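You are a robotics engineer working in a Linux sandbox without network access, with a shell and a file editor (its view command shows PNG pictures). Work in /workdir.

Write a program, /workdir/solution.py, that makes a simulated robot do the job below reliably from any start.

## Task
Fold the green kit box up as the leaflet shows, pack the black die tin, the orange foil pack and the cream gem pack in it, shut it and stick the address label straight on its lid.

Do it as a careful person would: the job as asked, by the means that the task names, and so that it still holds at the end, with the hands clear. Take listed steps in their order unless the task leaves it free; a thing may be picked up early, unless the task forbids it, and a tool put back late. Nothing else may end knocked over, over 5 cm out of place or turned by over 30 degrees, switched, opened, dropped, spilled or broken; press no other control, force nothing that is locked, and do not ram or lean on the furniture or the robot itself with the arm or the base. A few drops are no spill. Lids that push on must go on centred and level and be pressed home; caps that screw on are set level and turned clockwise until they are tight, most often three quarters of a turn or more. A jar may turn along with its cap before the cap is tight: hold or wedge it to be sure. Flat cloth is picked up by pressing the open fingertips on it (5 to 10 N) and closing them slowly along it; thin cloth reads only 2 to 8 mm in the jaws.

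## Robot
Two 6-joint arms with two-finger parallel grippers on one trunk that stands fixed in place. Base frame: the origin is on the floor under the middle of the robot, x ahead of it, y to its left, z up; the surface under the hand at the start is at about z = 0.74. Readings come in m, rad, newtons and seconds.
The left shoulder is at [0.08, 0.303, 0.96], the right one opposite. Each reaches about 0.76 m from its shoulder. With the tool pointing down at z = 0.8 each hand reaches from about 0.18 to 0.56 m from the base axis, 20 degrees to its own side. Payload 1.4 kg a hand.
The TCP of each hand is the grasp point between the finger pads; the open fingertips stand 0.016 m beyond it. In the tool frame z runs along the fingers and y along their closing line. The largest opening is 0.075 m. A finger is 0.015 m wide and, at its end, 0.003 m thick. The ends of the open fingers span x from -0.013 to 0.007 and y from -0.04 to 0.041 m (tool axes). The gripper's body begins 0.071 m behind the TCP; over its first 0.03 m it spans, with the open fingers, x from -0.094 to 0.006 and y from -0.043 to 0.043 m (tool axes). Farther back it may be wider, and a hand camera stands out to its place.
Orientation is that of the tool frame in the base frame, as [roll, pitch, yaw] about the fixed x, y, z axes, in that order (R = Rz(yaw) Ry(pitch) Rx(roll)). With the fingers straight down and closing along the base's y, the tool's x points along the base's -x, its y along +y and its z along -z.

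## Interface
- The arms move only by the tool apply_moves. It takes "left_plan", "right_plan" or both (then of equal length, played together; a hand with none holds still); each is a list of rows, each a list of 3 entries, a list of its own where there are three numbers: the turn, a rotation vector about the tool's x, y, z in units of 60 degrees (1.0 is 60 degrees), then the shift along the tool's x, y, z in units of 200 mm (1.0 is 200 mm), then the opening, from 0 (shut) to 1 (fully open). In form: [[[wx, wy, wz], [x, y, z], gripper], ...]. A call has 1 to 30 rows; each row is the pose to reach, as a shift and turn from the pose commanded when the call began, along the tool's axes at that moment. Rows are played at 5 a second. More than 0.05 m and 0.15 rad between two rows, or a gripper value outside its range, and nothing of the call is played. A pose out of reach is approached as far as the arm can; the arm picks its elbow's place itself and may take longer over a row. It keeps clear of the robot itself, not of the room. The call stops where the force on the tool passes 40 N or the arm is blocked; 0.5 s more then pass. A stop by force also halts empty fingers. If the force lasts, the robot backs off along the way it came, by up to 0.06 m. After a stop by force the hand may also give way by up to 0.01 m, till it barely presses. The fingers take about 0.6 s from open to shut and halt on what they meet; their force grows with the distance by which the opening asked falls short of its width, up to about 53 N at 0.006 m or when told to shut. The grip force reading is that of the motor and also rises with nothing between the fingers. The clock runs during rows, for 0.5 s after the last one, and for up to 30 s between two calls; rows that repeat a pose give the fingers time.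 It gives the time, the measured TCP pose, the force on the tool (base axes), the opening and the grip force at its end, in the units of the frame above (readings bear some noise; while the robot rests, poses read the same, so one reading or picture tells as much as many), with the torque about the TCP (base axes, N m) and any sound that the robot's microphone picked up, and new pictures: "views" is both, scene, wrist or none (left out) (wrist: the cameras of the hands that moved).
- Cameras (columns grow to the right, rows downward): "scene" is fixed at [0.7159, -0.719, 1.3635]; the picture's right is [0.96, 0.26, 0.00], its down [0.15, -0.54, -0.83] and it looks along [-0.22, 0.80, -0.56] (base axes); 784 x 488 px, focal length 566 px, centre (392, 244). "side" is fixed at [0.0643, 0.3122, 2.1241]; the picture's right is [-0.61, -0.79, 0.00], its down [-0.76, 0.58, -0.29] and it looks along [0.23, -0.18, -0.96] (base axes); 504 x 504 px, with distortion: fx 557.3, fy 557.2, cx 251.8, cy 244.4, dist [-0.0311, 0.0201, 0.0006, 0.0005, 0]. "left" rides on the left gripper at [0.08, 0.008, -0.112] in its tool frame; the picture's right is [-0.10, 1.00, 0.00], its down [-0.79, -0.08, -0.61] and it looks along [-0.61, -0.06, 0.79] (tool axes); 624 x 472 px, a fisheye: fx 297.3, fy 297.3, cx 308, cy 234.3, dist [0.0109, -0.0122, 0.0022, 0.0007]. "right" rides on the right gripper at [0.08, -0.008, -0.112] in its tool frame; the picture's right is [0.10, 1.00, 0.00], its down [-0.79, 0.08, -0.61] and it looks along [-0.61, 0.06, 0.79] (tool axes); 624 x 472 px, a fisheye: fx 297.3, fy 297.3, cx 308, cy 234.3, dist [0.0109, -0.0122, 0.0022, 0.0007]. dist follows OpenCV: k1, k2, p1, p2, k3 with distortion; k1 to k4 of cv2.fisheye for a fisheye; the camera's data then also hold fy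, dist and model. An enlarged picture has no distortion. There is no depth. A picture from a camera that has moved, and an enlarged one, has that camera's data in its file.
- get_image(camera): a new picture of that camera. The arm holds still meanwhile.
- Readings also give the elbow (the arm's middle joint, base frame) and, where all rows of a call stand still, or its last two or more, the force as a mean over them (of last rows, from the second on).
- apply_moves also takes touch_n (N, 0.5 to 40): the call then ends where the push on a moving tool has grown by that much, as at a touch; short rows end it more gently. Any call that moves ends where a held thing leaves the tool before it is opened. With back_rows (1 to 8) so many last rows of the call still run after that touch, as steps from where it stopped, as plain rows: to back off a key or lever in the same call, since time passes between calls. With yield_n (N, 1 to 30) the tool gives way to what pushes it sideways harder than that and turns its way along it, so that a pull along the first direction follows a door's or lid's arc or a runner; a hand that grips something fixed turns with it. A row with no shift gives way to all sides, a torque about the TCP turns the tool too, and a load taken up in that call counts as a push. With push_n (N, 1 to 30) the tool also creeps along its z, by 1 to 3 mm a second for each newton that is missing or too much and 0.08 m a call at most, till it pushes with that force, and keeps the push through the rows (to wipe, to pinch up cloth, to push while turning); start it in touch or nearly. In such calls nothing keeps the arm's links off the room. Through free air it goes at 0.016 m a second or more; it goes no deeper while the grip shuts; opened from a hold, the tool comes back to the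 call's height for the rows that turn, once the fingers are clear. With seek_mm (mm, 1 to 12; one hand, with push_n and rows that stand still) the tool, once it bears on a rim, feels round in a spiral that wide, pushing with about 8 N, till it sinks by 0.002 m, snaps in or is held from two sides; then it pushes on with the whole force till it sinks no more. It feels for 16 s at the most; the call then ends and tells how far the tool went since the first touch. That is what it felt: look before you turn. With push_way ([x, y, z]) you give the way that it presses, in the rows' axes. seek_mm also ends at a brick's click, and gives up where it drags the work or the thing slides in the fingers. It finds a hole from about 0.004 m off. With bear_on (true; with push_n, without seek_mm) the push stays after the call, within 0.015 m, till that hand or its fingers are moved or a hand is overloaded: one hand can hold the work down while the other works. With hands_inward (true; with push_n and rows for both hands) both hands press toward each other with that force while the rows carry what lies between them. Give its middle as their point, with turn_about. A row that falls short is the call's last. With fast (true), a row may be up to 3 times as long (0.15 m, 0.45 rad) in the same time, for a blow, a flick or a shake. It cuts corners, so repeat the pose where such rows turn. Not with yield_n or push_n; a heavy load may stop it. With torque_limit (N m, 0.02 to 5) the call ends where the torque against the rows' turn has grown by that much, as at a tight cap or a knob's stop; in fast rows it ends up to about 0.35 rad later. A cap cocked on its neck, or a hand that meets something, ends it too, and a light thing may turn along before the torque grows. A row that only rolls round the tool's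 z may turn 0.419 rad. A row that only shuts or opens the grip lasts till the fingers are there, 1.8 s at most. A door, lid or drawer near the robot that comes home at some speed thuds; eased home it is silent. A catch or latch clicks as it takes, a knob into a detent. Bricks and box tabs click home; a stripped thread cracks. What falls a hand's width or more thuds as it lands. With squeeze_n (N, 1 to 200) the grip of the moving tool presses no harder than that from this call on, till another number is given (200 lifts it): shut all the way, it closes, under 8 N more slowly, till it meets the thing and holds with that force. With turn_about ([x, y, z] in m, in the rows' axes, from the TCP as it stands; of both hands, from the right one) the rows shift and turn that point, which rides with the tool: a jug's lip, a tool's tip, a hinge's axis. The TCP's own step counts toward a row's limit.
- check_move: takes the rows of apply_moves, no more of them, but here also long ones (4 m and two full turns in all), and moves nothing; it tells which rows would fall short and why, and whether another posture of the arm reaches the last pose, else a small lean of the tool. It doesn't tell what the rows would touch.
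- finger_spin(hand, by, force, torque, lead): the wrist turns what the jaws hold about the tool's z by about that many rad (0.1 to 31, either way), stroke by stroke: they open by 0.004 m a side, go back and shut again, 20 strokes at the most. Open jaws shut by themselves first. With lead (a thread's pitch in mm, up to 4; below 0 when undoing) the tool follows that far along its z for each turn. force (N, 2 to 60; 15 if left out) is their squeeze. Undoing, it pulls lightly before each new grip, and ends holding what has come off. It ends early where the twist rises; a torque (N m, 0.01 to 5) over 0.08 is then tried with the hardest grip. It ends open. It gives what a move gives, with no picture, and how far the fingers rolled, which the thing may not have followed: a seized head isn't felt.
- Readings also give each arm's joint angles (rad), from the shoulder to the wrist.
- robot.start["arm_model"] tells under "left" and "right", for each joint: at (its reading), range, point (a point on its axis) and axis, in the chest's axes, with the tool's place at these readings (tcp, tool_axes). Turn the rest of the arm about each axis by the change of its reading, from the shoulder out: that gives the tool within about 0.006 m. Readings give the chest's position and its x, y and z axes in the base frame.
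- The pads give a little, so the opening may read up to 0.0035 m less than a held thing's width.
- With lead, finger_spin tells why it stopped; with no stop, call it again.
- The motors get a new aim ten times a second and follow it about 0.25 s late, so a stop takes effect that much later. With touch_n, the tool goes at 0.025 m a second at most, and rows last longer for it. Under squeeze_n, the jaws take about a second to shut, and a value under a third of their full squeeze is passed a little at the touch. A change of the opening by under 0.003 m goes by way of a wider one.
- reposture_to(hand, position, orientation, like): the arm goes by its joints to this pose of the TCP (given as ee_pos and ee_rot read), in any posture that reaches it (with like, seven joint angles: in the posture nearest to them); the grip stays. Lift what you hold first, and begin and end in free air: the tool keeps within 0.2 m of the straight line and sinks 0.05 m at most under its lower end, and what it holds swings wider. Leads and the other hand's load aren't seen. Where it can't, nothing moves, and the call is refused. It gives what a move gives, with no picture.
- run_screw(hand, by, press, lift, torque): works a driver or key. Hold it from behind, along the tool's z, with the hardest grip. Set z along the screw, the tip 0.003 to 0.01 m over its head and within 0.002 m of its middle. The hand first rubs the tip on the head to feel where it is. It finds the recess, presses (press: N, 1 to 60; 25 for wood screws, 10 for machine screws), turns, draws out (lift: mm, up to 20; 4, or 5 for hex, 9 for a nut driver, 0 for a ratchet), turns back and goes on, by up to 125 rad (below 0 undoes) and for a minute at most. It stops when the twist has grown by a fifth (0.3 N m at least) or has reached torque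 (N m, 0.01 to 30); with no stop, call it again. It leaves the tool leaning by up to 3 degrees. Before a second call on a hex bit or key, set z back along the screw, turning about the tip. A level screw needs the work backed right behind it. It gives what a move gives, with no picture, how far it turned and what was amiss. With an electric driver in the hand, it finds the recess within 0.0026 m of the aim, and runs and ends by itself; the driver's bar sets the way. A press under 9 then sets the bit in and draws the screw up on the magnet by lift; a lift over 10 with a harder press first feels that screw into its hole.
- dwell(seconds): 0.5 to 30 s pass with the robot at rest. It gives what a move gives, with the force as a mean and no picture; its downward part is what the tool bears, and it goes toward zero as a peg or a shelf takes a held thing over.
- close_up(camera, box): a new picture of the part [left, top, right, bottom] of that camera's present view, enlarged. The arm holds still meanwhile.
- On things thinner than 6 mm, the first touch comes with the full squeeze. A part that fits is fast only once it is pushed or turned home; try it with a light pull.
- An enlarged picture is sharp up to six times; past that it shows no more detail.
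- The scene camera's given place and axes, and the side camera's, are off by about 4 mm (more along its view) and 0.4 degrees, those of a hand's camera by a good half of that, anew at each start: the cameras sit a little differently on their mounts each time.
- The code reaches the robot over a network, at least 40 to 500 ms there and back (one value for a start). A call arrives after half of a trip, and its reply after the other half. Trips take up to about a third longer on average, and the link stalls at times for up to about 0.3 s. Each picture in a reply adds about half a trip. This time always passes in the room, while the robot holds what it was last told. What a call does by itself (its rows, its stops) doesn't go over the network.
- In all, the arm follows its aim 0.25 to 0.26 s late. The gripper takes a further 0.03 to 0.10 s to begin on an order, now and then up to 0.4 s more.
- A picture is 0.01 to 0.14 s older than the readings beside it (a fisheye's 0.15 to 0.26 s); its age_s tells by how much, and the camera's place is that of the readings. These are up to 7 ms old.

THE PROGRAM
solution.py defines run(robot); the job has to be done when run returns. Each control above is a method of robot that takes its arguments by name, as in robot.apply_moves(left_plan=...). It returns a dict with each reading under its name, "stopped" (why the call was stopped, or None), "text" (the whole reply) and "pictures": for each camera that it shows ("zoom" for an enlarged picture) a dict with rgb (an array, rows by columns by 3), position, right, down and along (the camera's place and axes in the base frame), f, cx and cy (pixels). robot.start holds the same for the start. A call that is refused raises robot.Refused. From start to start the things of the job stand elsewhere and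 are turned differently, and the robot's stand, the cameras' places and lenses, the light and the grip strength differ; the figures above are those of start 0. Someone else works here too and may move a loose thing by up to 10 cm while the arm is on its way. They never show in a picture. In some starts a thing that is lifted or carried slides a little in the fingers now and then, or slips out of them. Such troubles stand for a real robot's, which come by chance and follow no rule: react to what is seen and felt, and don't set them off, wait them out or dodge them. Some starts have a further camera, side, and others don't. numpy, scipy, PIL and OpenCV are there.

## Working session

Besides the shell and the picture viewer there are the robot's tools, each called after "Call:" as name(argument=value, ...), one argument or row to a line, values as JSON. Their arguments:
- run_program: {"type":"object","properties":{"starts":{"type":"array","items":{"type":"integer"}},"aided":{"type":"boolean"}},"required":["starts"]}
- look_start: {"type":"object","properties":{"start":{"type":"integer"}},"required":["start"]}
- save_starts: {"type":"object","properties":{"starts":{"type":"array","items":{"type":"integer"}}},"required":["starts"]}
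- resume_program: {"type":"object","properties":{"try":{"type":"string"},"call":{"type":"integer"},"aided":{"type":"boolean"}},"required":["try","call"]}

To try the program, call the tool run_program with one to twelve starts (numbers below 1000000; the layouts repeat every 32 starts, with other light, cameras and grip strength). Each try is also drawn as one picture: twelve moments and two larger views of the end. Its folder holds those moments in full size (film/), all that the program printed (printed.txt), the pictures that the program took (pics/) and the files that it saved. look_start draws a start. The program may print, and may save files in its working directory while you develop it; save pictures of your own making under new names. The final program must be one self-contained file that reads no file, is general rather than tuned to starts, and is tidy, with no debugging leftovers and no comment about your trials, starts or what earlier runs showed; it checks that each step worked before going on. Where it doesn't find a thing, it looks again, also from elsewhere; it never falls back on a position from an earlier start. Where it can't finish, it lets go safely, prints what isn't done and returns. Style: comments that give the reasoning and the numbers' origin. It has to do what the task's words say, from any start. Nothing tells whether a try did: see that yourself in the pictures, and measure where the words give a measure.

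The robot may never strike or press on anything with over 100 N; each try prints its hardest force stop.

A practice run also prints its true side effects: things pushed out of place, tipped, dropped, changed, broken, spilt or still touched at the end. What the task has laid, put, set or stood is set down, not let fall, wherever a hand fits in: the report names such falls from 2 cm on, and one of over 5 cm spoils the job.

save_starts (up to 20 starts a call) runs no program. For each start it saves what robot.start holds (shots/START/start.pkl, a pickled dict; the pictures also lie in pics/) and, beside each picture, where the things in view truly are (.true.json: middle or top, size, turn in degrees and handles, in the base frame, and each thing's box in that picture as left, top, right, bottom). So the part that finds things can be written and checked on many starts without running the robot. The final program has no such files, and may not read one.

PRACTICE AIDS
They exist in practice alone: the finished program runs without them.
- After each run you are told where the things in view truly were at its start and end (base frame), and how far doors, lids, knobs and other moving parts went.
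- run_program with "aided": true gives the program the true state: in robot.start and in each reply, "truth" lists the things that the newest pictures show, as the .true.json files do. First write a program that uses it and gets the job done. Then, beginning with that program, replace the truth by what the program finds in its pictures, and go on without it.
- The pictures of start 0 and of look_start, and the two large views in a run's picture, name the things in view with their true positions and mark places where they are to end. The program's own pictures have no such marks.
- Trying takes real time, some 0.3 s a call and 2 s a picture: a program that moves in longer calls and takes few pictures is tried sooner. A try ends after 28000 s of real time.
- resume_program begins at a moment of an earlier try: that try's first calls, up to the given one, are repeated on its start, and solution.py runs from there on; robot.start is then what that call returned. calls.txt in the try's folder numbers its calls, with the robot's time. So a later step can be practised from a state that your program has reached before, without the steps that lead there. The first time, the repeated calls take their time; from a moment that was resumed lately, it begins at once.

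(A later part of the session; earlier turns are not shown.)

```bash
cd /workdir && ls && wc -l src/*.py dev/*.py && cat mk.sh && cat solution.py
```

```text
__pycache__
ck
dev
mk.sh
pics
prog.py
runs
shots
solution.py
src
start0
   108 src/1_geo.py
   309 src/2_arm.py
   345 src/3_see.py
   334 src/4_job.py
   275 src/5_fold.py
    43 src/6_pack.py
    93 src/7_shut.py
     2 src/9_run.py
    67 dev/base.py
    25 dev/box.py
    39 dev/clear.py
    31 dev/colfit.py
    32 dev/devjob.py
    63 dev/drv.py
    92 dev/dry.py
    70 dev/exp.py
    54 dev/exp2.py
    73 dev/fit0.py
    32 dev/fit1.py
    63 dev/hook.py
     8 dev/lay.py
    17 dev/maps.py
    13 dev/mont.py
    79 dev/mot.py
    70 dev/mot2.py
    15 dev/rect0.py
    19 dev/show.py
   294 dev/st.py
    12 dev/stiff.py
    19 dev/v_chart.py
    17 dev/v_clear.py
    15 dev/v_track.py
  2728 total
#!/bin/bash
cd /workdir; cat src/[0-9]*.py > prog.py
import sys; sys.path[:0]=['/workdir','/workdir/dev']
from devjob import *
class D(Dev):
    def probe(s):
        a=s.right
        for y in (-20,-150,-300):
            o=''
            for z in (-30,0,30,60,100,140,200):
                lo,hi=180,330
                for _ in range(5):
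                    x=(lo+hi)/2; g=aim(flat_pose(x,y,-90),(0,0,z+0.),(0,0)); d=difference(a.command,g.tool)
                    r=s.rig.robot.robot.check_move(right_plan=[[(d[:3]/60).tolist(),(d[3:]/200).tolist(),0.]])
                    if "robot's body" in r['text']: lo=x
                    else: hi=x
                o+=f' z{z}:{hi:.0f}'
            print('tip y',y,o)
def run(robot): drive(robot,D,['lock_right','lock_left','probe'],'/workdir/runs/059_start0/turn_in_ears.pkl')
```

```bash
cd /workdir && cat src/1_geo.py src/2_arm.py
```

```text
"""Fold the green kit box, pack its three goods, shut it and label its lid.

Lengths are in mm, angles in degrees and forces in N. The world is the robot's base frame
with z counted from the table top. The box's own frame has its origin in the middle of its
floor, x along its length and y toward its lid; the box is worked with its lid away from the
robot, so that its x points to the robot's right.

The arms are soft and their readings are some degrees off, so the program first measures both
arms against the flat blank. From then on a model of the box, a tree of panels and creases, is
fitted to the pictures after every step: it says where the box has drifted and whether the
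step took.
"""
import re

import cv2
import numpy as np

TABLE = 740.0  # height of the table top in the base frame
X, Y, Z = np.eye(3)


class Unfinished(Exception):
    """A step cannot be done; the text says which."""


class Blocked(Unfinished):
    """A move was stopped by force, or a pose is out of reach."""


class Dropped(Unfinished):
    """What a hand carried has left its fingers."""


# ---------------------------------------------------------------------------- geometry

def sin(angle):
    return np.sin(np.radians(angle))


def cos(angle):
    return np.cos(np.radians(angle))


def atan(y, x):
    return np.degrees(np.arctan2(y, x))


def wrap(angle):
    return (angle + 180) % 360 - 180


def norm(v):
    return np.linalg.norm(v, axis=-1)


def unit(v):
    v = np.asarray(v, float)
    return v / np.maximum(norm(v), 1e-9)[..., None]


def rotation(vector):
    return cv2.Rodrigues(np.radians(np.asarray(vector, float)))[0]


def rotation_vector(matrix):
    return np.degrees(cv2.Rodrigues(np.ascontiguousarray(matrix[:3, :3]))[0].ravel())


def pose(matrix=np.eye(3), place=(0, 0, 0)):
    result = np.eye(4)
    result[:3, :3], result[:3, 3] = matrix, place
    return result


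def flat_pose(x, y, yaw, z=0):
    return pose(rotation(Z * yaw), (x, y, z))


def yaw_of(frame):
    return atan(frame[1, 0], frame[0, 0])


def inverse(frame):
    return pose(frame[:3, :3].T, -frame[:3, :3].T @ frame[:3, 3])


def carry(frame, points):
    return np.asarray(points, float) @ frame[:3, :3].T + frame[:3, 3]


def twist(step, about=np.zeros(3)):
    """The motion that turns by step[:3] about a point and shifts by step[3:]."""
    turn = rotation(step[:3])
    return pose(turn, about - turn @ about + step[3:])


def difference(a, b):
    """The turn and the shift from pose a to pose b, in the axes of a."""
    step = inverse(a) @ b
    return np.r_[rotation_vector(step), step[:3, 3]]


def grid(xs, ys, z=0):
    """Points of a level plane, as a picture with x down its rows and y along them."""
    x, y = np.meshgrid(xs, ys, indexing='ij')
    return np.stack([x, y, np.full(x.shape, z)], -1).astype(float)


# ---------------------------------------------------------------------------- the arms

# The links as robot.start["arm_model"] gives them, with the upper arm upright, the forearm
# level and the fingers down: the step from each joint to the next, and the next one's axis.
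LINKS = [((0, 0, 0), Z), ((20, 0, 220), Y), ((0, 0, 264), Y),
         ((245, 0, 60), Y), ((0, 0, -74), X), ((0, 0, 0), Z)]
WRIST = np.array([-44, 0, -166.3])  # where the last two axes meet, in the tool frame
FLANGE = inverse(pose(np.diag([-1., 1, -1]), WRIST))
# The joints' ranges from that posture, less 2 degrees so that no row ends at a stop.
LOWEST = np.array([-140, -86, -86, -176, -86, -116])
HIGHEST = np.array([140, 116, 83, -4, 86, 116])
# N mm a degree, measured by pressing on the table. The wrist is the soft part: a fingertip
# gives way sideways by 3.5 mm a newton.
STIFFNESS = np.radians([370, 370, 370, 19, 16, 12]) * 1000
TIP = (0, 0, 16)  # the end of the shut fingers, in the tool frame
JAWS = 75  # the largest opening

# Balls that cover a hand, as x, y, z and radius in the tool frame. They tell what the robot
# hides in a picture. A finger's y counts from its pad.
FINGER_BALLS = np.array([(0, 1, 10, 9), (-7, 3, -3, 15), (-14, 6, -19, 22),
                         (-9, 15, -46, 25), (-42, 12, -44, 22), (-72, 12, -58, 22)], float)
BODY_BALLS = np.array([(-16, 26, -80, 27), (-16, -26, -80, 27), (-70, 26, -80, 30),
                       (-70, -26, -80, 30), (-44, 0, -120, 42), (-44, 0, -170, 48),
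                       (20, 0, -128, 17), (52, 0, -128, 17), (94, 0, -126, 32)], float)

# What separates an arm's readings from the truth, and how large each part may be expected to
# be: the joints' zeros, their sag per N m, their play, the turn and shift of the arm's foot
# and those of its camera's mount (the last from the task's "good half" of 0.4 deg and 4 mm).
ZEROS, SAG, PLAY, FOOT, MOUNT = (slice(i, i + 6) for i in range(0, 30, 6))
ERROR_SIZES = np.repeat([2, 2, 0.3, 0.3, 0.3, 0.3, 0.4, 4, 0.2, 2], 3)


def camera_pose(picture):
    axes = np.array([picture[axis] for axis in ('right', 'down', 'along')]).T
    return pose(rotation(rotation_vector(axes)), np.array(picture['position']) * 1000 - Z * TABLE)


class Goal:
    """A true tool pose with an opening, and the force that a point of the tool is to exert."""

    def __init__(self, tool, width=None, force=(0, 0, 0), point=TIP):
        self.tool, self.width = tool, width
        self.force, self.point = np.array(force, float), np.array(point, float)

    def but(self, **changes):
        return Goal(**{**vars(self), **changes})

    def shifted(self, shift):
        return self.but(tool=pose(place=shift) @ self.tool)

    def backed(self, distance):
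        return self.shifted(-self.tool[:3, 2] * distance)

    def toward(self, other, part):
        step = difference(self.tool, other.tool) * part
        share = part if self.force.any() and other.force.any() else float(other.force.any())
        return Goal(self.tool @ twist(step), self.width + (other.width - self.width) * part,
                    self.force + (other.force - self.force) * part,
                    self.point + (other.point - self.point) * share)


class Arm:
    """One arm: its kinematics, its errors, its last readings and what it was last told."""

    def __init__(self, name, reply):
        self.name = name
        self.side = 1 if name == 'right' else -1  # its side along the box's x
        self.foot = np.array([60, -300 * self.side, 0.])
        self.errors = np.zeros(len(ERROR_SIZES))
        self.read(reply)
        self.mount = inverse(self.reading) @ camera_pose(reply['pictures'][name])
        self.settle()

    def read(self, reply):
        roll, pitch, yaw = np.degrees(reply[self.name + '_ee_rot'])
        self.reading = pose(rotation(Z * yaw) @ rotation(Y * pitch) @ rotation(X * roll),
                            np.array(reply[self.name + '_ee_pos']) * 1000 - Z * TABLE)
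        self.width = reply[self.name + '_width'] * 1000
        self.force = np.array(reply[self.name + '_wrist_force'])

    def settle(self):
        """At the start and after a stop the robot's command is about where the tool stands."""
        width = self.goal.width if hasattr(self, 'goal') else min(self.width, JAWS)
        self.command, self.goal, self.synced = self.reading, Goal(self.tool, width), False

    @property
    def tool(self):
        return self.truth(self.reading)

    def chain(self, joints):
        """The tool's pose, and each joint's place and axis."""
        turn, place, places, axes = np.eye(3), self.foot, [], []
        for (step, axis), angle in zip(LINKS, joints):
            place = place + turn @ step
            places.append(place)
            axes.append(turn @ axis)
            turn = turn @ rotation(axis * angle)
        return pose(turn, place) @ FLANGE, np.array(places), np.array(axes)

    def joints(self, tool):
        """The joint angles for a tool pose, and by how much it is out of reach (0 if not)."""
        wrist = carry(tool, WRIST) - self.foot
        swing = atan(wrist[1], wrist[0])
        fingers = rotation(-Z * swing) @ tool[:3, 2]
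        pitch, yaw = atan(-fingers[0], -fingers[2]), np.degrees(np.arcsin(fingers[1].clip(-1, 1)))
        (out, _, up), (_, _, upper), (ahead, _, crank), (_, _, drop) = (s for s, _ in LINKS[1:5])
        x = np.hypot(*wrist[:2]) - out - drop * sin(pitch)
        z = wrist[2] - up - drop * cos(pitch)
        fore = np.hypot(ahead, crank)
        span = (x * x + z * z - upper ** 2 - fore ** 2) / (2 * upper * fore)
        bend = np.degrees(np.arccos(np.clip(span, -1, 1)))
        shoulder = atan(x, z) - atan(fore * sin(bend), upper + fore * cos(bend))
        elbow = bend - atan(ahead, crank)
        hand = rotation(Z * swing) @ rotation(Y * pitch) @ rotation(X * yaw)
        roll = yaw_of(hand.T @ tool[:3, :3] @ FLANGE[:3, :3].T)
        joints = np.array([swing, shoulder, elbow, pitch - shoulder - elbow, yaw, roll])
        excess = np.maximum(0, np.maximum(LOWEST - joints, joints - HIGHEST)).sum()
        return joints, excess + 100 * max(0, span - 0.98)

    def posture(self, reading):
        """The joint angles at a reading, and the torques of the arm's own weight in N m."""
        joints = self.joints(reading)[0]
        tool, places, axes = self.chain(joints)
        # Rough masses of a light arm, each with the last joint that carries it. The fitted
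        # sag takes up their scale.
        masses = [((places[1] + places[2]) / 2, 0.6, 1), (places[2], 0.6, 1),
                  ((places[2] + places[3]) / 2, 0.5, 2), (places[3], 0.45, 2),
                  (places[4], 0.8, 3), (carry(tool, (-30, 0, -90)), 0.6, 5)]
        torques = np.zeros(6)
        for place, mass, last in masses:
            lever = place - places
            turning = axes[:, 1] * lever[:, 0] - axes[:, 0] * lever[:, 1]
            torques[:last + 1] += 0.00981 * mass * turning[:last + 1]
        return joints, torques

    def bent(self, posture, errors):
        """The true tool pose in a posture."""
        joints, torques = posture
        joints = (joints + errors[ZEROS] + errors[SAG] * torques
                  + errors[PLAY] * np.tanh(torques / 0.1))
        return twist(errors[FOOT], self.foot + Z * 180) @ self.chain(joints)[0]

    def truth(self, reading):
        return self.bent(self.posture(reading), self.errors)

    def reading_for(self, tool):
        """What the arm reads when its tool truly has this pose."""
        reading = tool
        for _ in range(3):
            posture = self.posture(reading)
            reading = tool @ inverse(self.bent(posture, self.errors)) @ self.chain(posture[0])[0]
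        return reading

    def reaches(self, *goals):
        return all(self.joints(self.reading_for(g.tool))[1] == 0 for g in goals)

    def command_for(self, goal):
        """The pose to command for a goal: corrected, within reach, and set off by its force."""
        reading = self.reading_for(goal.tool)
        point = carry(reading, goal.point)
        joints, excess = self.joints(reading)
        # At the edge of its reach the tool leans about its working point, by 25 degrees at most.
        across = rotation(Z * joints[0]) @ Y
        for _ in range(25):
            if excess == 0:
                break
            leans = [twist(np.r_[way * axis, 0, 0, 0], point) @ reading
                     for axis in (across, Z) for way in (1, -1)]
            reading = min(leans, key=lambda lean: self.joints(lean)[1])
            joints, excess = self.joints(reading)
        if excess:
            raise Blocked(f'the {self.name} arm does not reach {point.round()}')
        # The joints are springs: a force comes from commanding each one past its place.
        _, places, axes = self.chain(joints)
        torques = (axes * np.cross(point - places, goal.force)).sum(1)
        return self.chain(np.clip(joints + torques / STIFFNESS, LOWEST - 1, HIGHEST + 1))[0]

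    def balls(self):
        """Centres and radii of balls that cover the arm as it stands."""
        finger = FINGER_BALLS + (0, self.width / 2, 0, 0)
        hand = np.vstack([finger, finger * (1, -1, 1, 1), BODY_BALLS])
        _, places, axes = self.chain(self.joints(self.reading)[0])
        links = [places[i] + (places[i + 1] - places[i]) * part
                 for i in (1, 2) for part in np.linspace(0, 1, 6)]
        links = np.array(links + [places[4] + axes[4] * 66])  # and the wrist's motor
        return (np.vstack([carry(self.tool, hand[:, :3]), links]),
                np.r_[hand[:, 3], np.full(len(links), 55)])


class Rig:
    """Both arms, moved together through goals in true poses."""

    def __init__(self, robot):
        self.robot = robot
        self.left, self.right = Arm('left', robot.start), Arm('right', robot.start)
        self.arms = (self.left, self.right)
        self.scene_error = np.eye(4)
        self.clicks = 0

    def other(self, arm):
        return self.left if arm is self.right else self.right

    def call(self, control, **arguments):
        reply = getattr(self.robot, control)(**arguments)
        for arm in self.arms:
            arm.read(reply)
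        heard = re.search(r'heard:(.*)', reply['text'])
        self.clicks += heard[1].count('click') if heard else 0
        return reply

    def wait(self, seconds):
        self.call('dwell', seconds=seconds)

    def rows(self, paths, step):
        """Cut paths into rows that the robot takes: for each its leg, goals and commands."""
        goals = {arm: arm.goal for arm in paths}
        rows = [(0, goals, {arm: arm.command for arm in paths})]
        for leg in range(max(map(len, paths.values()))):
            ends = {arm: path[min(leg, len(path) - 1)] for arm, path in paths.items()}
            ends = {arm: end if end.width is not None else end.but(width=goals[arm].width)
                    for arm, end in ends.items()}
            gaps = [difference(goals[arm].tool, ends[arm].tool) for arm in paths]
            count = max(max(norm(gap[3:]) / step, norm(gap[:3]) / 7.5) for gap in gaps)
            parts = list(np.linspace(0, 1, max(1, int(np.ceil(count - 1e-6))) + 1)[1:])
            done = 0
            while parts:
                between = {arm: goals[arm].toward(ends[arm], parts[0]) for arm in paths}
                commands = {arm: arm.command_for(between[arm]) for arm in paths}
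                gaps = [difference(rows[-1][2][arm], commands[arm]) for arm in paths]
                # A row may span 50 mm and 8.6 degrees; a change of force counts toward that.
                if all(norm(gap[3:]) < 49 and norm(gap[:3]) < 8.5 for gap in gaps):
                    rows.append((leg, between, commands))
                    done = parts.pop(0)
                elif parts[0] - done > 1e-3:
                    parts.insert(0, (done + parts[0]) / 2)
                else:
                    raise Blocked('a path leaves the reach of its arm')
            goals = ends
        return rows[1:]

    def play(self, rows, options):
        """Play rows; if the robot stops, give the reason and the leg that it was on."""
        for first in range(0, len(rows), 30):
            batch, plans = rows[first:first + 30], {}
            for _, goals, commands in batch:
                for arm, command in commands.items():
                    step = difference(arm.command, command)
                    plans.setdefault(arm.name + '_plan', []).append(
                        [(step[:3] / 60).tolist(), (step[3:] / 200).tolist(),
                         float(np.clip(goals[arm].width / JAWS, 0, 1))])
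            reply = self.call('apply_moves', **plans, **options)
            row = re.search(r'in row (\d+)', reply['text']) if reply['stopped'] else None
            leg, goals, commands = batch[min(int(row[1]), len(batch)) - 1 if row else -1]
            for arm in commands:
                arm.goal, arm.command = goals[arm], commands[arm]
            if reply['stopped']:
                for arm in self.arms:
                    arm.settle()
                return reply['stopped'], leg
            # The robot keeps clear of itself by falling short of a row. A little does no harm.
            for arm in commands:
                short = re.search(arm.name + ' hand out of reach.*', reply['text'])
                if short and re.search(rf'\b{len(batch)}\b[^.\d]', short[0]):
                    arm.command, arm.synced = arm.reading, False
                    if norm(difference(arm.tool, arm.goal.tool)[3:]) > 15:
                        arm.settle()
                        return short[0], leg
        return None, None

    def go(self, paths, step=40, rest=0, carrying=False, **options):
        """Move arms along their lists of goals, by step mm a row, then rest for some rows."""
        holding = {arm: [arm.goal] for arm in self.arms if arm not in paths}
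        for _ in range(4):
            rows = self.rows(paths, step)
            stop, leg = self.play(rows + rows[-1:] * rest, options)
            if stop is None:
                return
            if 'left the tool' not in stop:
                break
            if carrying:
                raise Dropped(stop)
            # Card that slides out of the jaws also ends a call. Go on from there, and renew
            # the push of the other hand, which any stop takes away.
            paths = {**{arm: path[min(leg, len(path) - 1):] for arm, path in paths.items()},
                     **holding}
        raise Blocked(stop)

    def sync(self, arm):
        """In free air, command a pose outright, since rows only count from the last command."""
        if arm.synced:
            return
        matrix, place = arm.command[:3, :3], (arm.command[:3, 3] + Z * TABLE) / 1000
        angles = [atan(matrix[2, 1], matrix[2, 2]), -np.degrees(np.arcsin(matrix[2, 0])),
                  yaw_of(matrix)]
        try:
            reply = self.call('reposture_to', hand=arm.name, position=place.tolist(),
                              orientation=np.radians(angles).tolist())
        except self.robot.Refused:
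            return
        arm.synced = not reply['stopped']

    def view(self, camera):
        picture = self.robot.get_image(camera=camera)['pictures'][camera]
        arm = {arm.name: arm for arm in self.arms}.get(camera)
        if arm:  # a picture comes without readings, but its camera's place is one
            arm.reading = camera_pose(picture) @ inverse(arm.mount)
        return View(picture, self, arm)
```

```bash
cd /workdir && cat src/3_see.py
```

```text
# ---------------------------------------------------------------------------- seeing

def tints(colours):
    """Green over red and green over blue, as logarithms: light and shade cancel in them."""
    red, green, blue = np.moveaxis(np.log(colours + 6), -1, 0)
    return green - red, green - blue


def is_card(colours):
    # The card has both tints over 0.3, the teal board under 0.15, the table one below 0.
    return np.minimum(*tints(colours)) > 0.18


def is_wood(colours):
    over_red, over_blue = tints(colours)
    return (over_red > -0.3) & (over_red < -0.05) & (over_blue > 0.16) & (over_blue < 0.45)


def is_label(colours):
    over_red, over_blue = tints(colours)
    return (abs(over_red) < 0.13) & (abs(over_blue) < 0.14) & (colours[..., 2] > 135)


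def is_tin(colours):
    return (colours[..., 1] < 85) & (tints(colours)[0] < 0) & ~is_foil(colours)


def is_foil(colours):
    return (tints(colours)[0] < -0.33) & (colours[..., 0] > 90)


def is_gem(colours):
    over_red, over_blue = tints(colours)
    return (over_red < -0.06) & (over_red > -0.33) & (over_blue < 0.2) & (colours[..., 1] > 85)


class View:
    """A picture, with its camera's true pose as far as that is known."""

    def __init__(self, picture, rig, arm):
        self.lens, self.arm = picture, arm
        self.prepare()
        self.given = camera_pose(picture)
        if arm:
            self.posture = arm.posture(arm.reading)
            self.camera = self.placed(arm.errors)
        else:
            self.camera = self.given @ rig.scene_error
        self.doubt = np.repeat([0.15, 0.7], 3)  # what is left after the arms are measured
        self.balls = [np.concatenate(part) for part in zip(*(a.balls() for a in rig.arms))]

    def prepare(self):
        """Balance the colours on the table's wood, which fills much of any picture."""
        image = np.ascontiguousarray(self.lens['rgb'], np.float32)
        sample = image[::4, ::4].reshape(-1, 3)
        wood = sample[is_wood(sample) & (sample[:, 1] > 50)]
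        if len(wood) > len(sample) / 20:
            image = image * np.float32((200, 170, 130) / np.median(wood, 0))
        # Opening wipes out the thin bright lines of print and cut edges and leaves steps alone.
        self.image = cv2.morphologyEx(image, cv2.MORPH_OPEN, np.ones((3, 3), np.uint8))

    def placed(self, errors):
        return self.arm.bent(self.posture, errors) @ self.arm.mount @ twist(errors[MOUNT])

    @property
    def eye(self):
        return self.camera[:3, 3]

    def pixels(self, points):
        x, y, z = np.moveaxis(carry(inverse(self.camera), points), -1, 0)
        if self.lens.get('model') == 'fisheye':
            radius = np.maximum(np.hypot(x, y), 1e-6)
            angle = np.arctan2(radius, z)
            scale = angle * np.polyval(np.r_[self.lens['dist'][::-1], 1], angle ** 2) / radius
        else:
            scale = 1 / np.maximum(z, 1e-3)
            if self.lens.get('dist') is not None:
                k1, k2, _, _, k3 = self.lens['dist']  # the skew terms come to under a pixel
                scale = scale * np.polyval([k3, k2, k1, 1], np.minimum((x * x + y * y) * scale ** 2, 2))
        return (x * scale * self.lens['f'] + self.lens['cx'],
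                y * scale * self.lens.get('fy', self.lens['f']) + self.lens['cy'])

    def colours(self, points):
        """The colours at a two-dimensional array of points."""
        column, row = (part.astype(np.float32) for part in self.pixels(points))
        return cv2.remap(self.image, column, row, cv2.INTER_LINEAR, borderMode=cv2.BORDER_REPLICATE)

    def sees(self, points):
        """Which points lie in the picture with no part of the robot before them."""
        column, row = self.pixels(points)
        height, width = self.image.shape[:2]
        rays, distance = unit(points - self.eye), norm(points - self.eye)
        # A fisheye's corners are black from 62 degrees off its axis.
        free = ((column > 3) & (column < width - 4) & (row > 3) & (row < height - 4)
                & (rays @ self.camera[:3, 2] > cos(60)))
        for centre, radius in zip(self.balls[0] - self.eye, self.balls[1]):
            if norm(centre) > radius + 25:  # leaves out the camera's own housing
                along = np.clip(rays @ centre, 0, distance)
                free &= centre @ centre - along * (2 * (rays @ centre) - along) > radius ** 2
        return free


class Sheet:
    """A thing made of flat panels joined by creases, where it stands and how it is folded.

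    Each panel is given as its parent, a point on its crease, the way from the crease out
    over the panel, and its outline, all as they lie when the sheet is flat. A pack is a sheet
    of one thick panel.
    """

    def __init__(self, panels, thickness, has_colour):
        self.panels, self.thickness, self.has_colour = panels, thickness, has_colour
        self.names = list(panels)
        self.place, self.angles = np.eye(4), dict.fromkeys(self.names[1:], 0.)
        self.outlines = [np.array(panel[3], float) for panel in panels.values()]
        self.corner = np.vstack(self.outlines).min(0) - 2
        size = (np.vstack(self.outlines).max(0) + 3 - self.corner).astype(int)
        self.owner = np.full(size[::-1], -1, np.int32)  # the panel at each mm of the flat sheet
        self.moves = np.eye(len(panels), dtype=bool)  # which panels ride on which crease
        rim = []
        for i, (outline, (parent, *_)) in enumerate(zip(self.outlines, panels.values())):
            cv2.fillPoly(self.owner, [np.round(outline - self.corner).astype(np.int32)], i)
            if parent:
                self.moves[:, i] |= self.moves[:, self.names.index(parent)]
            way = np.sign(cv2.contourArea(outline.astype(np.float32), True))
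            for a, b in zip(outline, np.roll(outline, -1, 0)):
                along, count = unit(b - a), int(norm(b - a) / 5)
                rim += [(i, *(a + (b - a) * (k + 0.5) / count), way * along[1], -way * along[0])
                        for k in range(count)]
        self.rim = np.array(rim)  # a point every 5 mm: its panel, its place and its way outward

    def folded(self, angles):
        """For each panel, the pose that takes its flat points to where these angles put them."""
        frames = {}
        for name, (parent, crease, out, _) in self.panels.items():
            turn = np.array([out[1], -out[0], 0, 0, 0, 0.]) * angles.get(name, 0)
            hinge = np.r_[crease, self.thickness / 2]
            frames[name] = frames.get(parent, np.eye(4)) @ twist(turn, hinge)
        return frames

    def frames(self):
        return self.place @ np.array(list(self.folded(self.angles).values()))

    def cast(self, frames, eye, points):
        """For the ray through each point: the first panel met, or -1, and how far off that is."""
        rays = unit(points - eye)
        first, nearest = np.full(len(rays), -1), np.full(len(rays), 1e6)
        for i, frame in enumerate(frames):
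            start, ways = carry(inverse(frame), eye), rays @ frame[:3, :3]
            far = (self.thickness / 2 - start[2]) / np.where(abs(ways[:, 2]) > 1e-6, ways[:, 2], 1e-6)
            cells = np.clip(start[:2] + ways[:, :2] * far[:, None] - self.corner + 0.5,
                            0, np.array(self.owner.shape[::-1]) - 1).astype(int)
            met = (self.owner[cells[:, 1], cells[:, 0]] == i) & (far > 0) & (far < nearest)
            first[met], nearest[met] = i, far[met]
        return first, nearest

    def edges(self, view, cover=None, only=None):
        """The points of the panels' rims that should show as edges in a view.

        Gives each one's panel, its place, the way across it as the camera sees it, the size
        of a pixel there, and whether more of the sheet lies beyond it.
        """
        frames = self.frames()
        rim = self.rim if only is None else self.rim[only[self.rim[:, 0].astype(int)]]
        panel = rim[:, 0].astype(int)
        axes = frames[panel, :3]
        flat = np.c_[rim[:, 1:3], np.full(len(panel), self.thickness / 2), np.ones(len(panel))]
        middle = np.einsum('nij,nj->ni', axes, flat)
        out, up = np.einsum('nij,nj->ni', axes[:, :, :2], rim[:, 3:]), axes[:, :, 2]
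        distance = norm(middle - view.eye)
        across = unit(np.cross(np.cross(up, out), middle - view.eye))
        across *= np.sign((across * out).sum(1))[:, None]
        # Of a thick rim's two edges the outer one bounds what is seen.
        points = middle + up * (np.sign((across * up).sum(1)) * self.thickness / 2)[:, None]
        pixel = distance / view.lens['f']
        aside = across * 3 * pixel[:, None]
        met, far = self.cast(frames, view.eye, np.vstack([middle - out, middle - aside, points + aside]))
        (_, inside, outside), (before, _, beyond) = met.reshape(3, -1), far.reshape(3, -1)
        # Between two panels an edge shows only if they face different ways or stand apart.
        normals = frames[:, :3, 2]
        behind = view.eye + unit(points + aside - view.eye) * beyond[:, None] - middle
        shows = ((outside < 0) | ((normals[inside] * normals[outside]).sum(1) < cos(35))
                 | (abs((behind * up).sum(1)) > 8))
        shows &= (inside >= 0) & (before > distance - 6) & view.sees(points)
        if cover:
            shows &= cover.cast(cover.frames(), view.eye, points)[1] > distance - 6
        return [part[shows] for part in (panel, points, across, pixel, outside >= 0)]

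    def match(self, view, reach, cover=None, only=None):
        """Search up to reach pixels across each edge; give the edges with how far off each is."""
        panel, points, across, pixel, inner = self.edges(view, cover, only)
        if not len(panel):
            return panel, points, across, pixel, np.zeros(0)
        offsets = np.arange(-reach - 3, reach + 4)
        colours = view.colours(points[:, None] + (across * pixel[:, None])[:, None] * offsets[:, None])
        own = self.has_colour(colours)
        slope = norm(colours[:, 2:] - colours[:, :-2])
        before, peak, after = slope[:, 1:-3], slope[:, 2:-2], slope[:, 3:-1]
        contrast = peak / (norm(colours[:, 3:-3]) + 20)
        fits = (own[:, :-6] & (own[:, 6:] == inner[:, None])
                & (peak >= before) & (peak > after) & (contrast > 0.07))
        worth = fits * np.minimum(contrast, 0.5) * np.exp(-(offsets[3:-3] / reach) ** 2)
        best = (np.arange(len(panel)), worth.argmax(1))
        fraction = (before - after)[best] / np.minimum(2 * (before - 2 * peak + after)[best], -1e-6)
        return panel, points, across, pixel, np.where(fits[best], best[1] - reach + fraction, np.nan)

    def fit(self, views, place_doubt, angle_doubts=None, reaches=(12, 8, 5, 3, 2), cover=None, only=None):
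        """Move the sheet, its creases and the cameras till its edges lie on the pictures' edges.

        Each may go about as far as its doubt. Gives the share of the edges that were found,
        their number, and the doubts that remain as a covariance.
        """
        creases = list(angle_doubts or {})
        doubts = np.r_[place_doubt, [angle_doubts[c] for c in creases], *(v.doubt for v in views)]
        prior, moved = np.diag(1 / np.maximum(doubts, 1e-3) ** 2), np.zeros(len(doubts))
        for reach in reaches:
            frames, slopes, misses, expected = self.frames(), [], [], 0
            for k, view in enumerate(views):
                found = self.match(view, reach, cover, only)
                expected += len(found[0])
                panel, points, across, pixel, miss = (part[np.isfinite(found[4])] for part in found)

                def effect(centre):
                    turn = np.radians(np.cross(points - centre, across))
                    return np.c_[turn, across] / pixel[:, None]

                slope = np.zeros((len(miss), len(doubts)))
                slope[:, :6] = effect(self.place[:3, 3])
                for j, name in enumerate(creases):
                    i, (_, crease, out, _) = self.names.index(name), self.panels[name]
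                    turn = effect(carry(frames[i], np.r_[crease, self.thickness / 2]))[:, :3]
                    slope[:, 6 + j] = self.moves[i, panel] * (turn @ frames[i, :3, :2] @ (out[1], -out[0]))
                first = 6 + len(creases) + 6 * k
                slope[:, first:first + 6] = -effect(view.eye)
                slopes.append(slope)
                misses.append(miss)
            slope, miss, step = np.vstack(slopes), np.concatenate(misses), np.zeros(len(doubts))
            for scale in (1, 0.5, 0.3, 0.3):
                # Far-off matches count less and less. A point counts as good to 1.5 pixels,
                # since neighbours err together.
                weight = 1 / (1 + ((miss - slope @ step) / (scale * reach)) ** 2) ** 2 / 1.5 ** 2
                covariance = np.linalg.inv(slope.T * weight @ slope + prior)
                step = covariance @ (slope.T * weight @ miss - prior @ moved)
            moved += step
            self.place = twist(step[:6], self.place[:3, 3]) @ self.place
            for name, change in zip(creases, step[6:]):
                self.angles[name] += change
            for view, change in zip(views, step[6 + len(creases):].reshape(-1, 6)):
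                view.camera = twist(change, view.eye) @ view.camera
        count = int((abs(miss - slope @ step) < 1.5).sum())
        return count / max(expected, 1), count, covariance

    def scan(self, views, choices, only):
        """Take that choice of crease angles at which most edges of the given panels are found."""
        scores = []
        for choice in choices:
            self.angles.update(choice)
            misses = np.concatenate([self.match(view, 7, only=only)[4] for view in views])
            scores.append(np.nan_to_num(0.7 - abs(misses) / 10, nan=-0.5).sum())
        self.angles.update(choices[int(np.argmax(scores))])

    def riding(self, creases):
        """Which panels move with any of these creases."""
        return self.moves[[self.names.index(name) for name in creases]].any(0)

    def search(self, views, radius, turns, cell):
        """Put the sheet where its silhouette best covers its colour, within a radius and turns.

        The pictures are laid on the plane that the sheet stands on, where a shift of the sheet
        is nearly a shift of its silhouette. Gives the match, 1 for a perfect one.
        """
        centre, start = self.place[:3, 3].copy(), self.place
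        half = int(norm(np.vstack(self.outlines)).max() / cell) + 8
        steps = np.arange(-half - radius // cell, half + radius // cell + 1) * cell
        ground = grid(centre[0] + steps, centre[1] + steps, centre[2])
        maps = [(view.sees(ground) * (2. * self.has_colour(view.colours(ground)) - 1)).astype(np.float32)
                for view in views]
        best = (-np.inf, start)
        for turn in turns:
            self.place, score = twist(np.r_[Z * turn, 0, 0, 0], centre) @ start, 0
            for view, evidence in zip(views, maps):
                shape = np.zeros((2 * half + 1,) * 2, np.uint8)
                for frame, outline in zip(self.frames(), self.outlines):
                    corners = carry(frame, [(*p, z) for p in outline for z in (0, self.thickness)])
                    height = view.eye[2] - centre[2]
                    stretch = height / np.maximum(view.eye[2] - corners[:, 2:], height / 3)
                    cells = ((view.eye + (corners - view.eye) * stretch - centre) / cell + half)[:, 1::-1]
                    cv2.fillConvexPoly(shape, cv2.convexHull(np.round(cells).astype(np.int32)), 1)
                ring = cv2.dilate(shape, np.ones((9, 9), np.uint8)) - shape
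                pattern = shape / (2. * shape.sum()) - ring / (2. * ring.sum())
                score = score + cv2.matchTemplate(evidence, pattern.astype(np.float32), cv2.TM_CCORR)
            _, top, _, (column, row) = cv2.minMaxLoc(score)
            if top > best[0]:
                best = (top, pose(place=(steps[row + half], steps[column + half], 0)) @ self.place)
        self.place = best[1]
        return best[0] / len(views)


def mirrored(half):
    return half + [(-x, y) for x, y in half[::-1]]


def slab(length, width, thickness, has_colour):
    outline = mirrored([(length / 2, -width / 2), (length / 2, width / 2)])
    return Sheet({'slab': (None, (0, 0), Y, outline)}, thickness, has_colour)


def sided(side, name):
    return ('right ' if side > 0 else 'left ') + name


def side_wall(side, *angles):
    return dict(zip((sided(side, name) for name in ('outer wall', 'wall top', 'inner wall')), angles))


def kit_box():
    """The blank, measured from enlarged pictures of it. Its card is 3 mm thick."""
    panels = {
        'floor': (None, (0, 0), Y, mirrored([(98.4, -61.5), (98.4, 61.5)])),
        'front wall': ('floor', (0, -61.5), -Y, mirrored(
            [(0.1, -120.4), (7.4, -123.5), (10.5, -130.9), (95, -130.9), (95, -61.5)])),
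        'back wall': ('floor', (0, 61.5), Y, mirrored([(95, 61.5), (95, 128.5), (88, 130.5)])),
        'lid': ('back wall', (0, 130.5), Y, mirrored([(86.8, 130.5), (86.8, 250.2)])),
        'flap': ('lid', (0, 250.2), Y, mirrored(
            [(82.1, 250.2), (82.2, 292.1), (78.6, 302.5), (71.4, 308.8), (62.7, 312)]))}
    right = {
        'front ear': ('front wall', 95, [(95, -128.9), (127.9, -126.6), (152.6, -112.9),
                                         (152.5, -69), (149, -65), (95, -65)]),
        'back ear': ('back wall', 95, [(95, 65), (149, 65), (152.4, 69), (152.3, 112.1),
                                       (127.3, 125.7), (95, 128.5)]),
        'outer wall': ('floor', 98.4, [(98.4, -61.5), (105, -63.2), (167.4, -62.8),
                                       (167.4, 62.6), (105, 62.8), (98.4, 61.5)]),
        'wall top': ('outer wall', 167.4, [(167.4, -59), (174.1, -58.6), (174.1, 58.4), (167.4, 58.8)]),
        'inner wall': ('wall top', 174.1, [
            (174.1, -58.6), (241.2, -55.7), (241.2, -42), (245, -41), (245, -23), (241.2, -22),
            (241.2, 22), (245, 23), (245, 41), (241.2, 42), (241.2, 55.7), (174.1, 58.4)]),
        'wing': ('lid', 86.8, [(86.8, 130.5), (99.7, 135.8), (110.9, 141.4), (123.5, 152),
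                               (135.9, 167), (146.8, 183.7), (146.8, 221.8), (86.8, 243)])}
    for side in (1, -1):
        for name, (parent, crease, outline) in right.items():
            panels[sided(side, name)] = (parent if parent in panels else sided(side, parent),
                                         (side * crease, 0), side * X, [(side * x, y) for x, y in outline])
    return Sheet(panels, 3, is_card)
```

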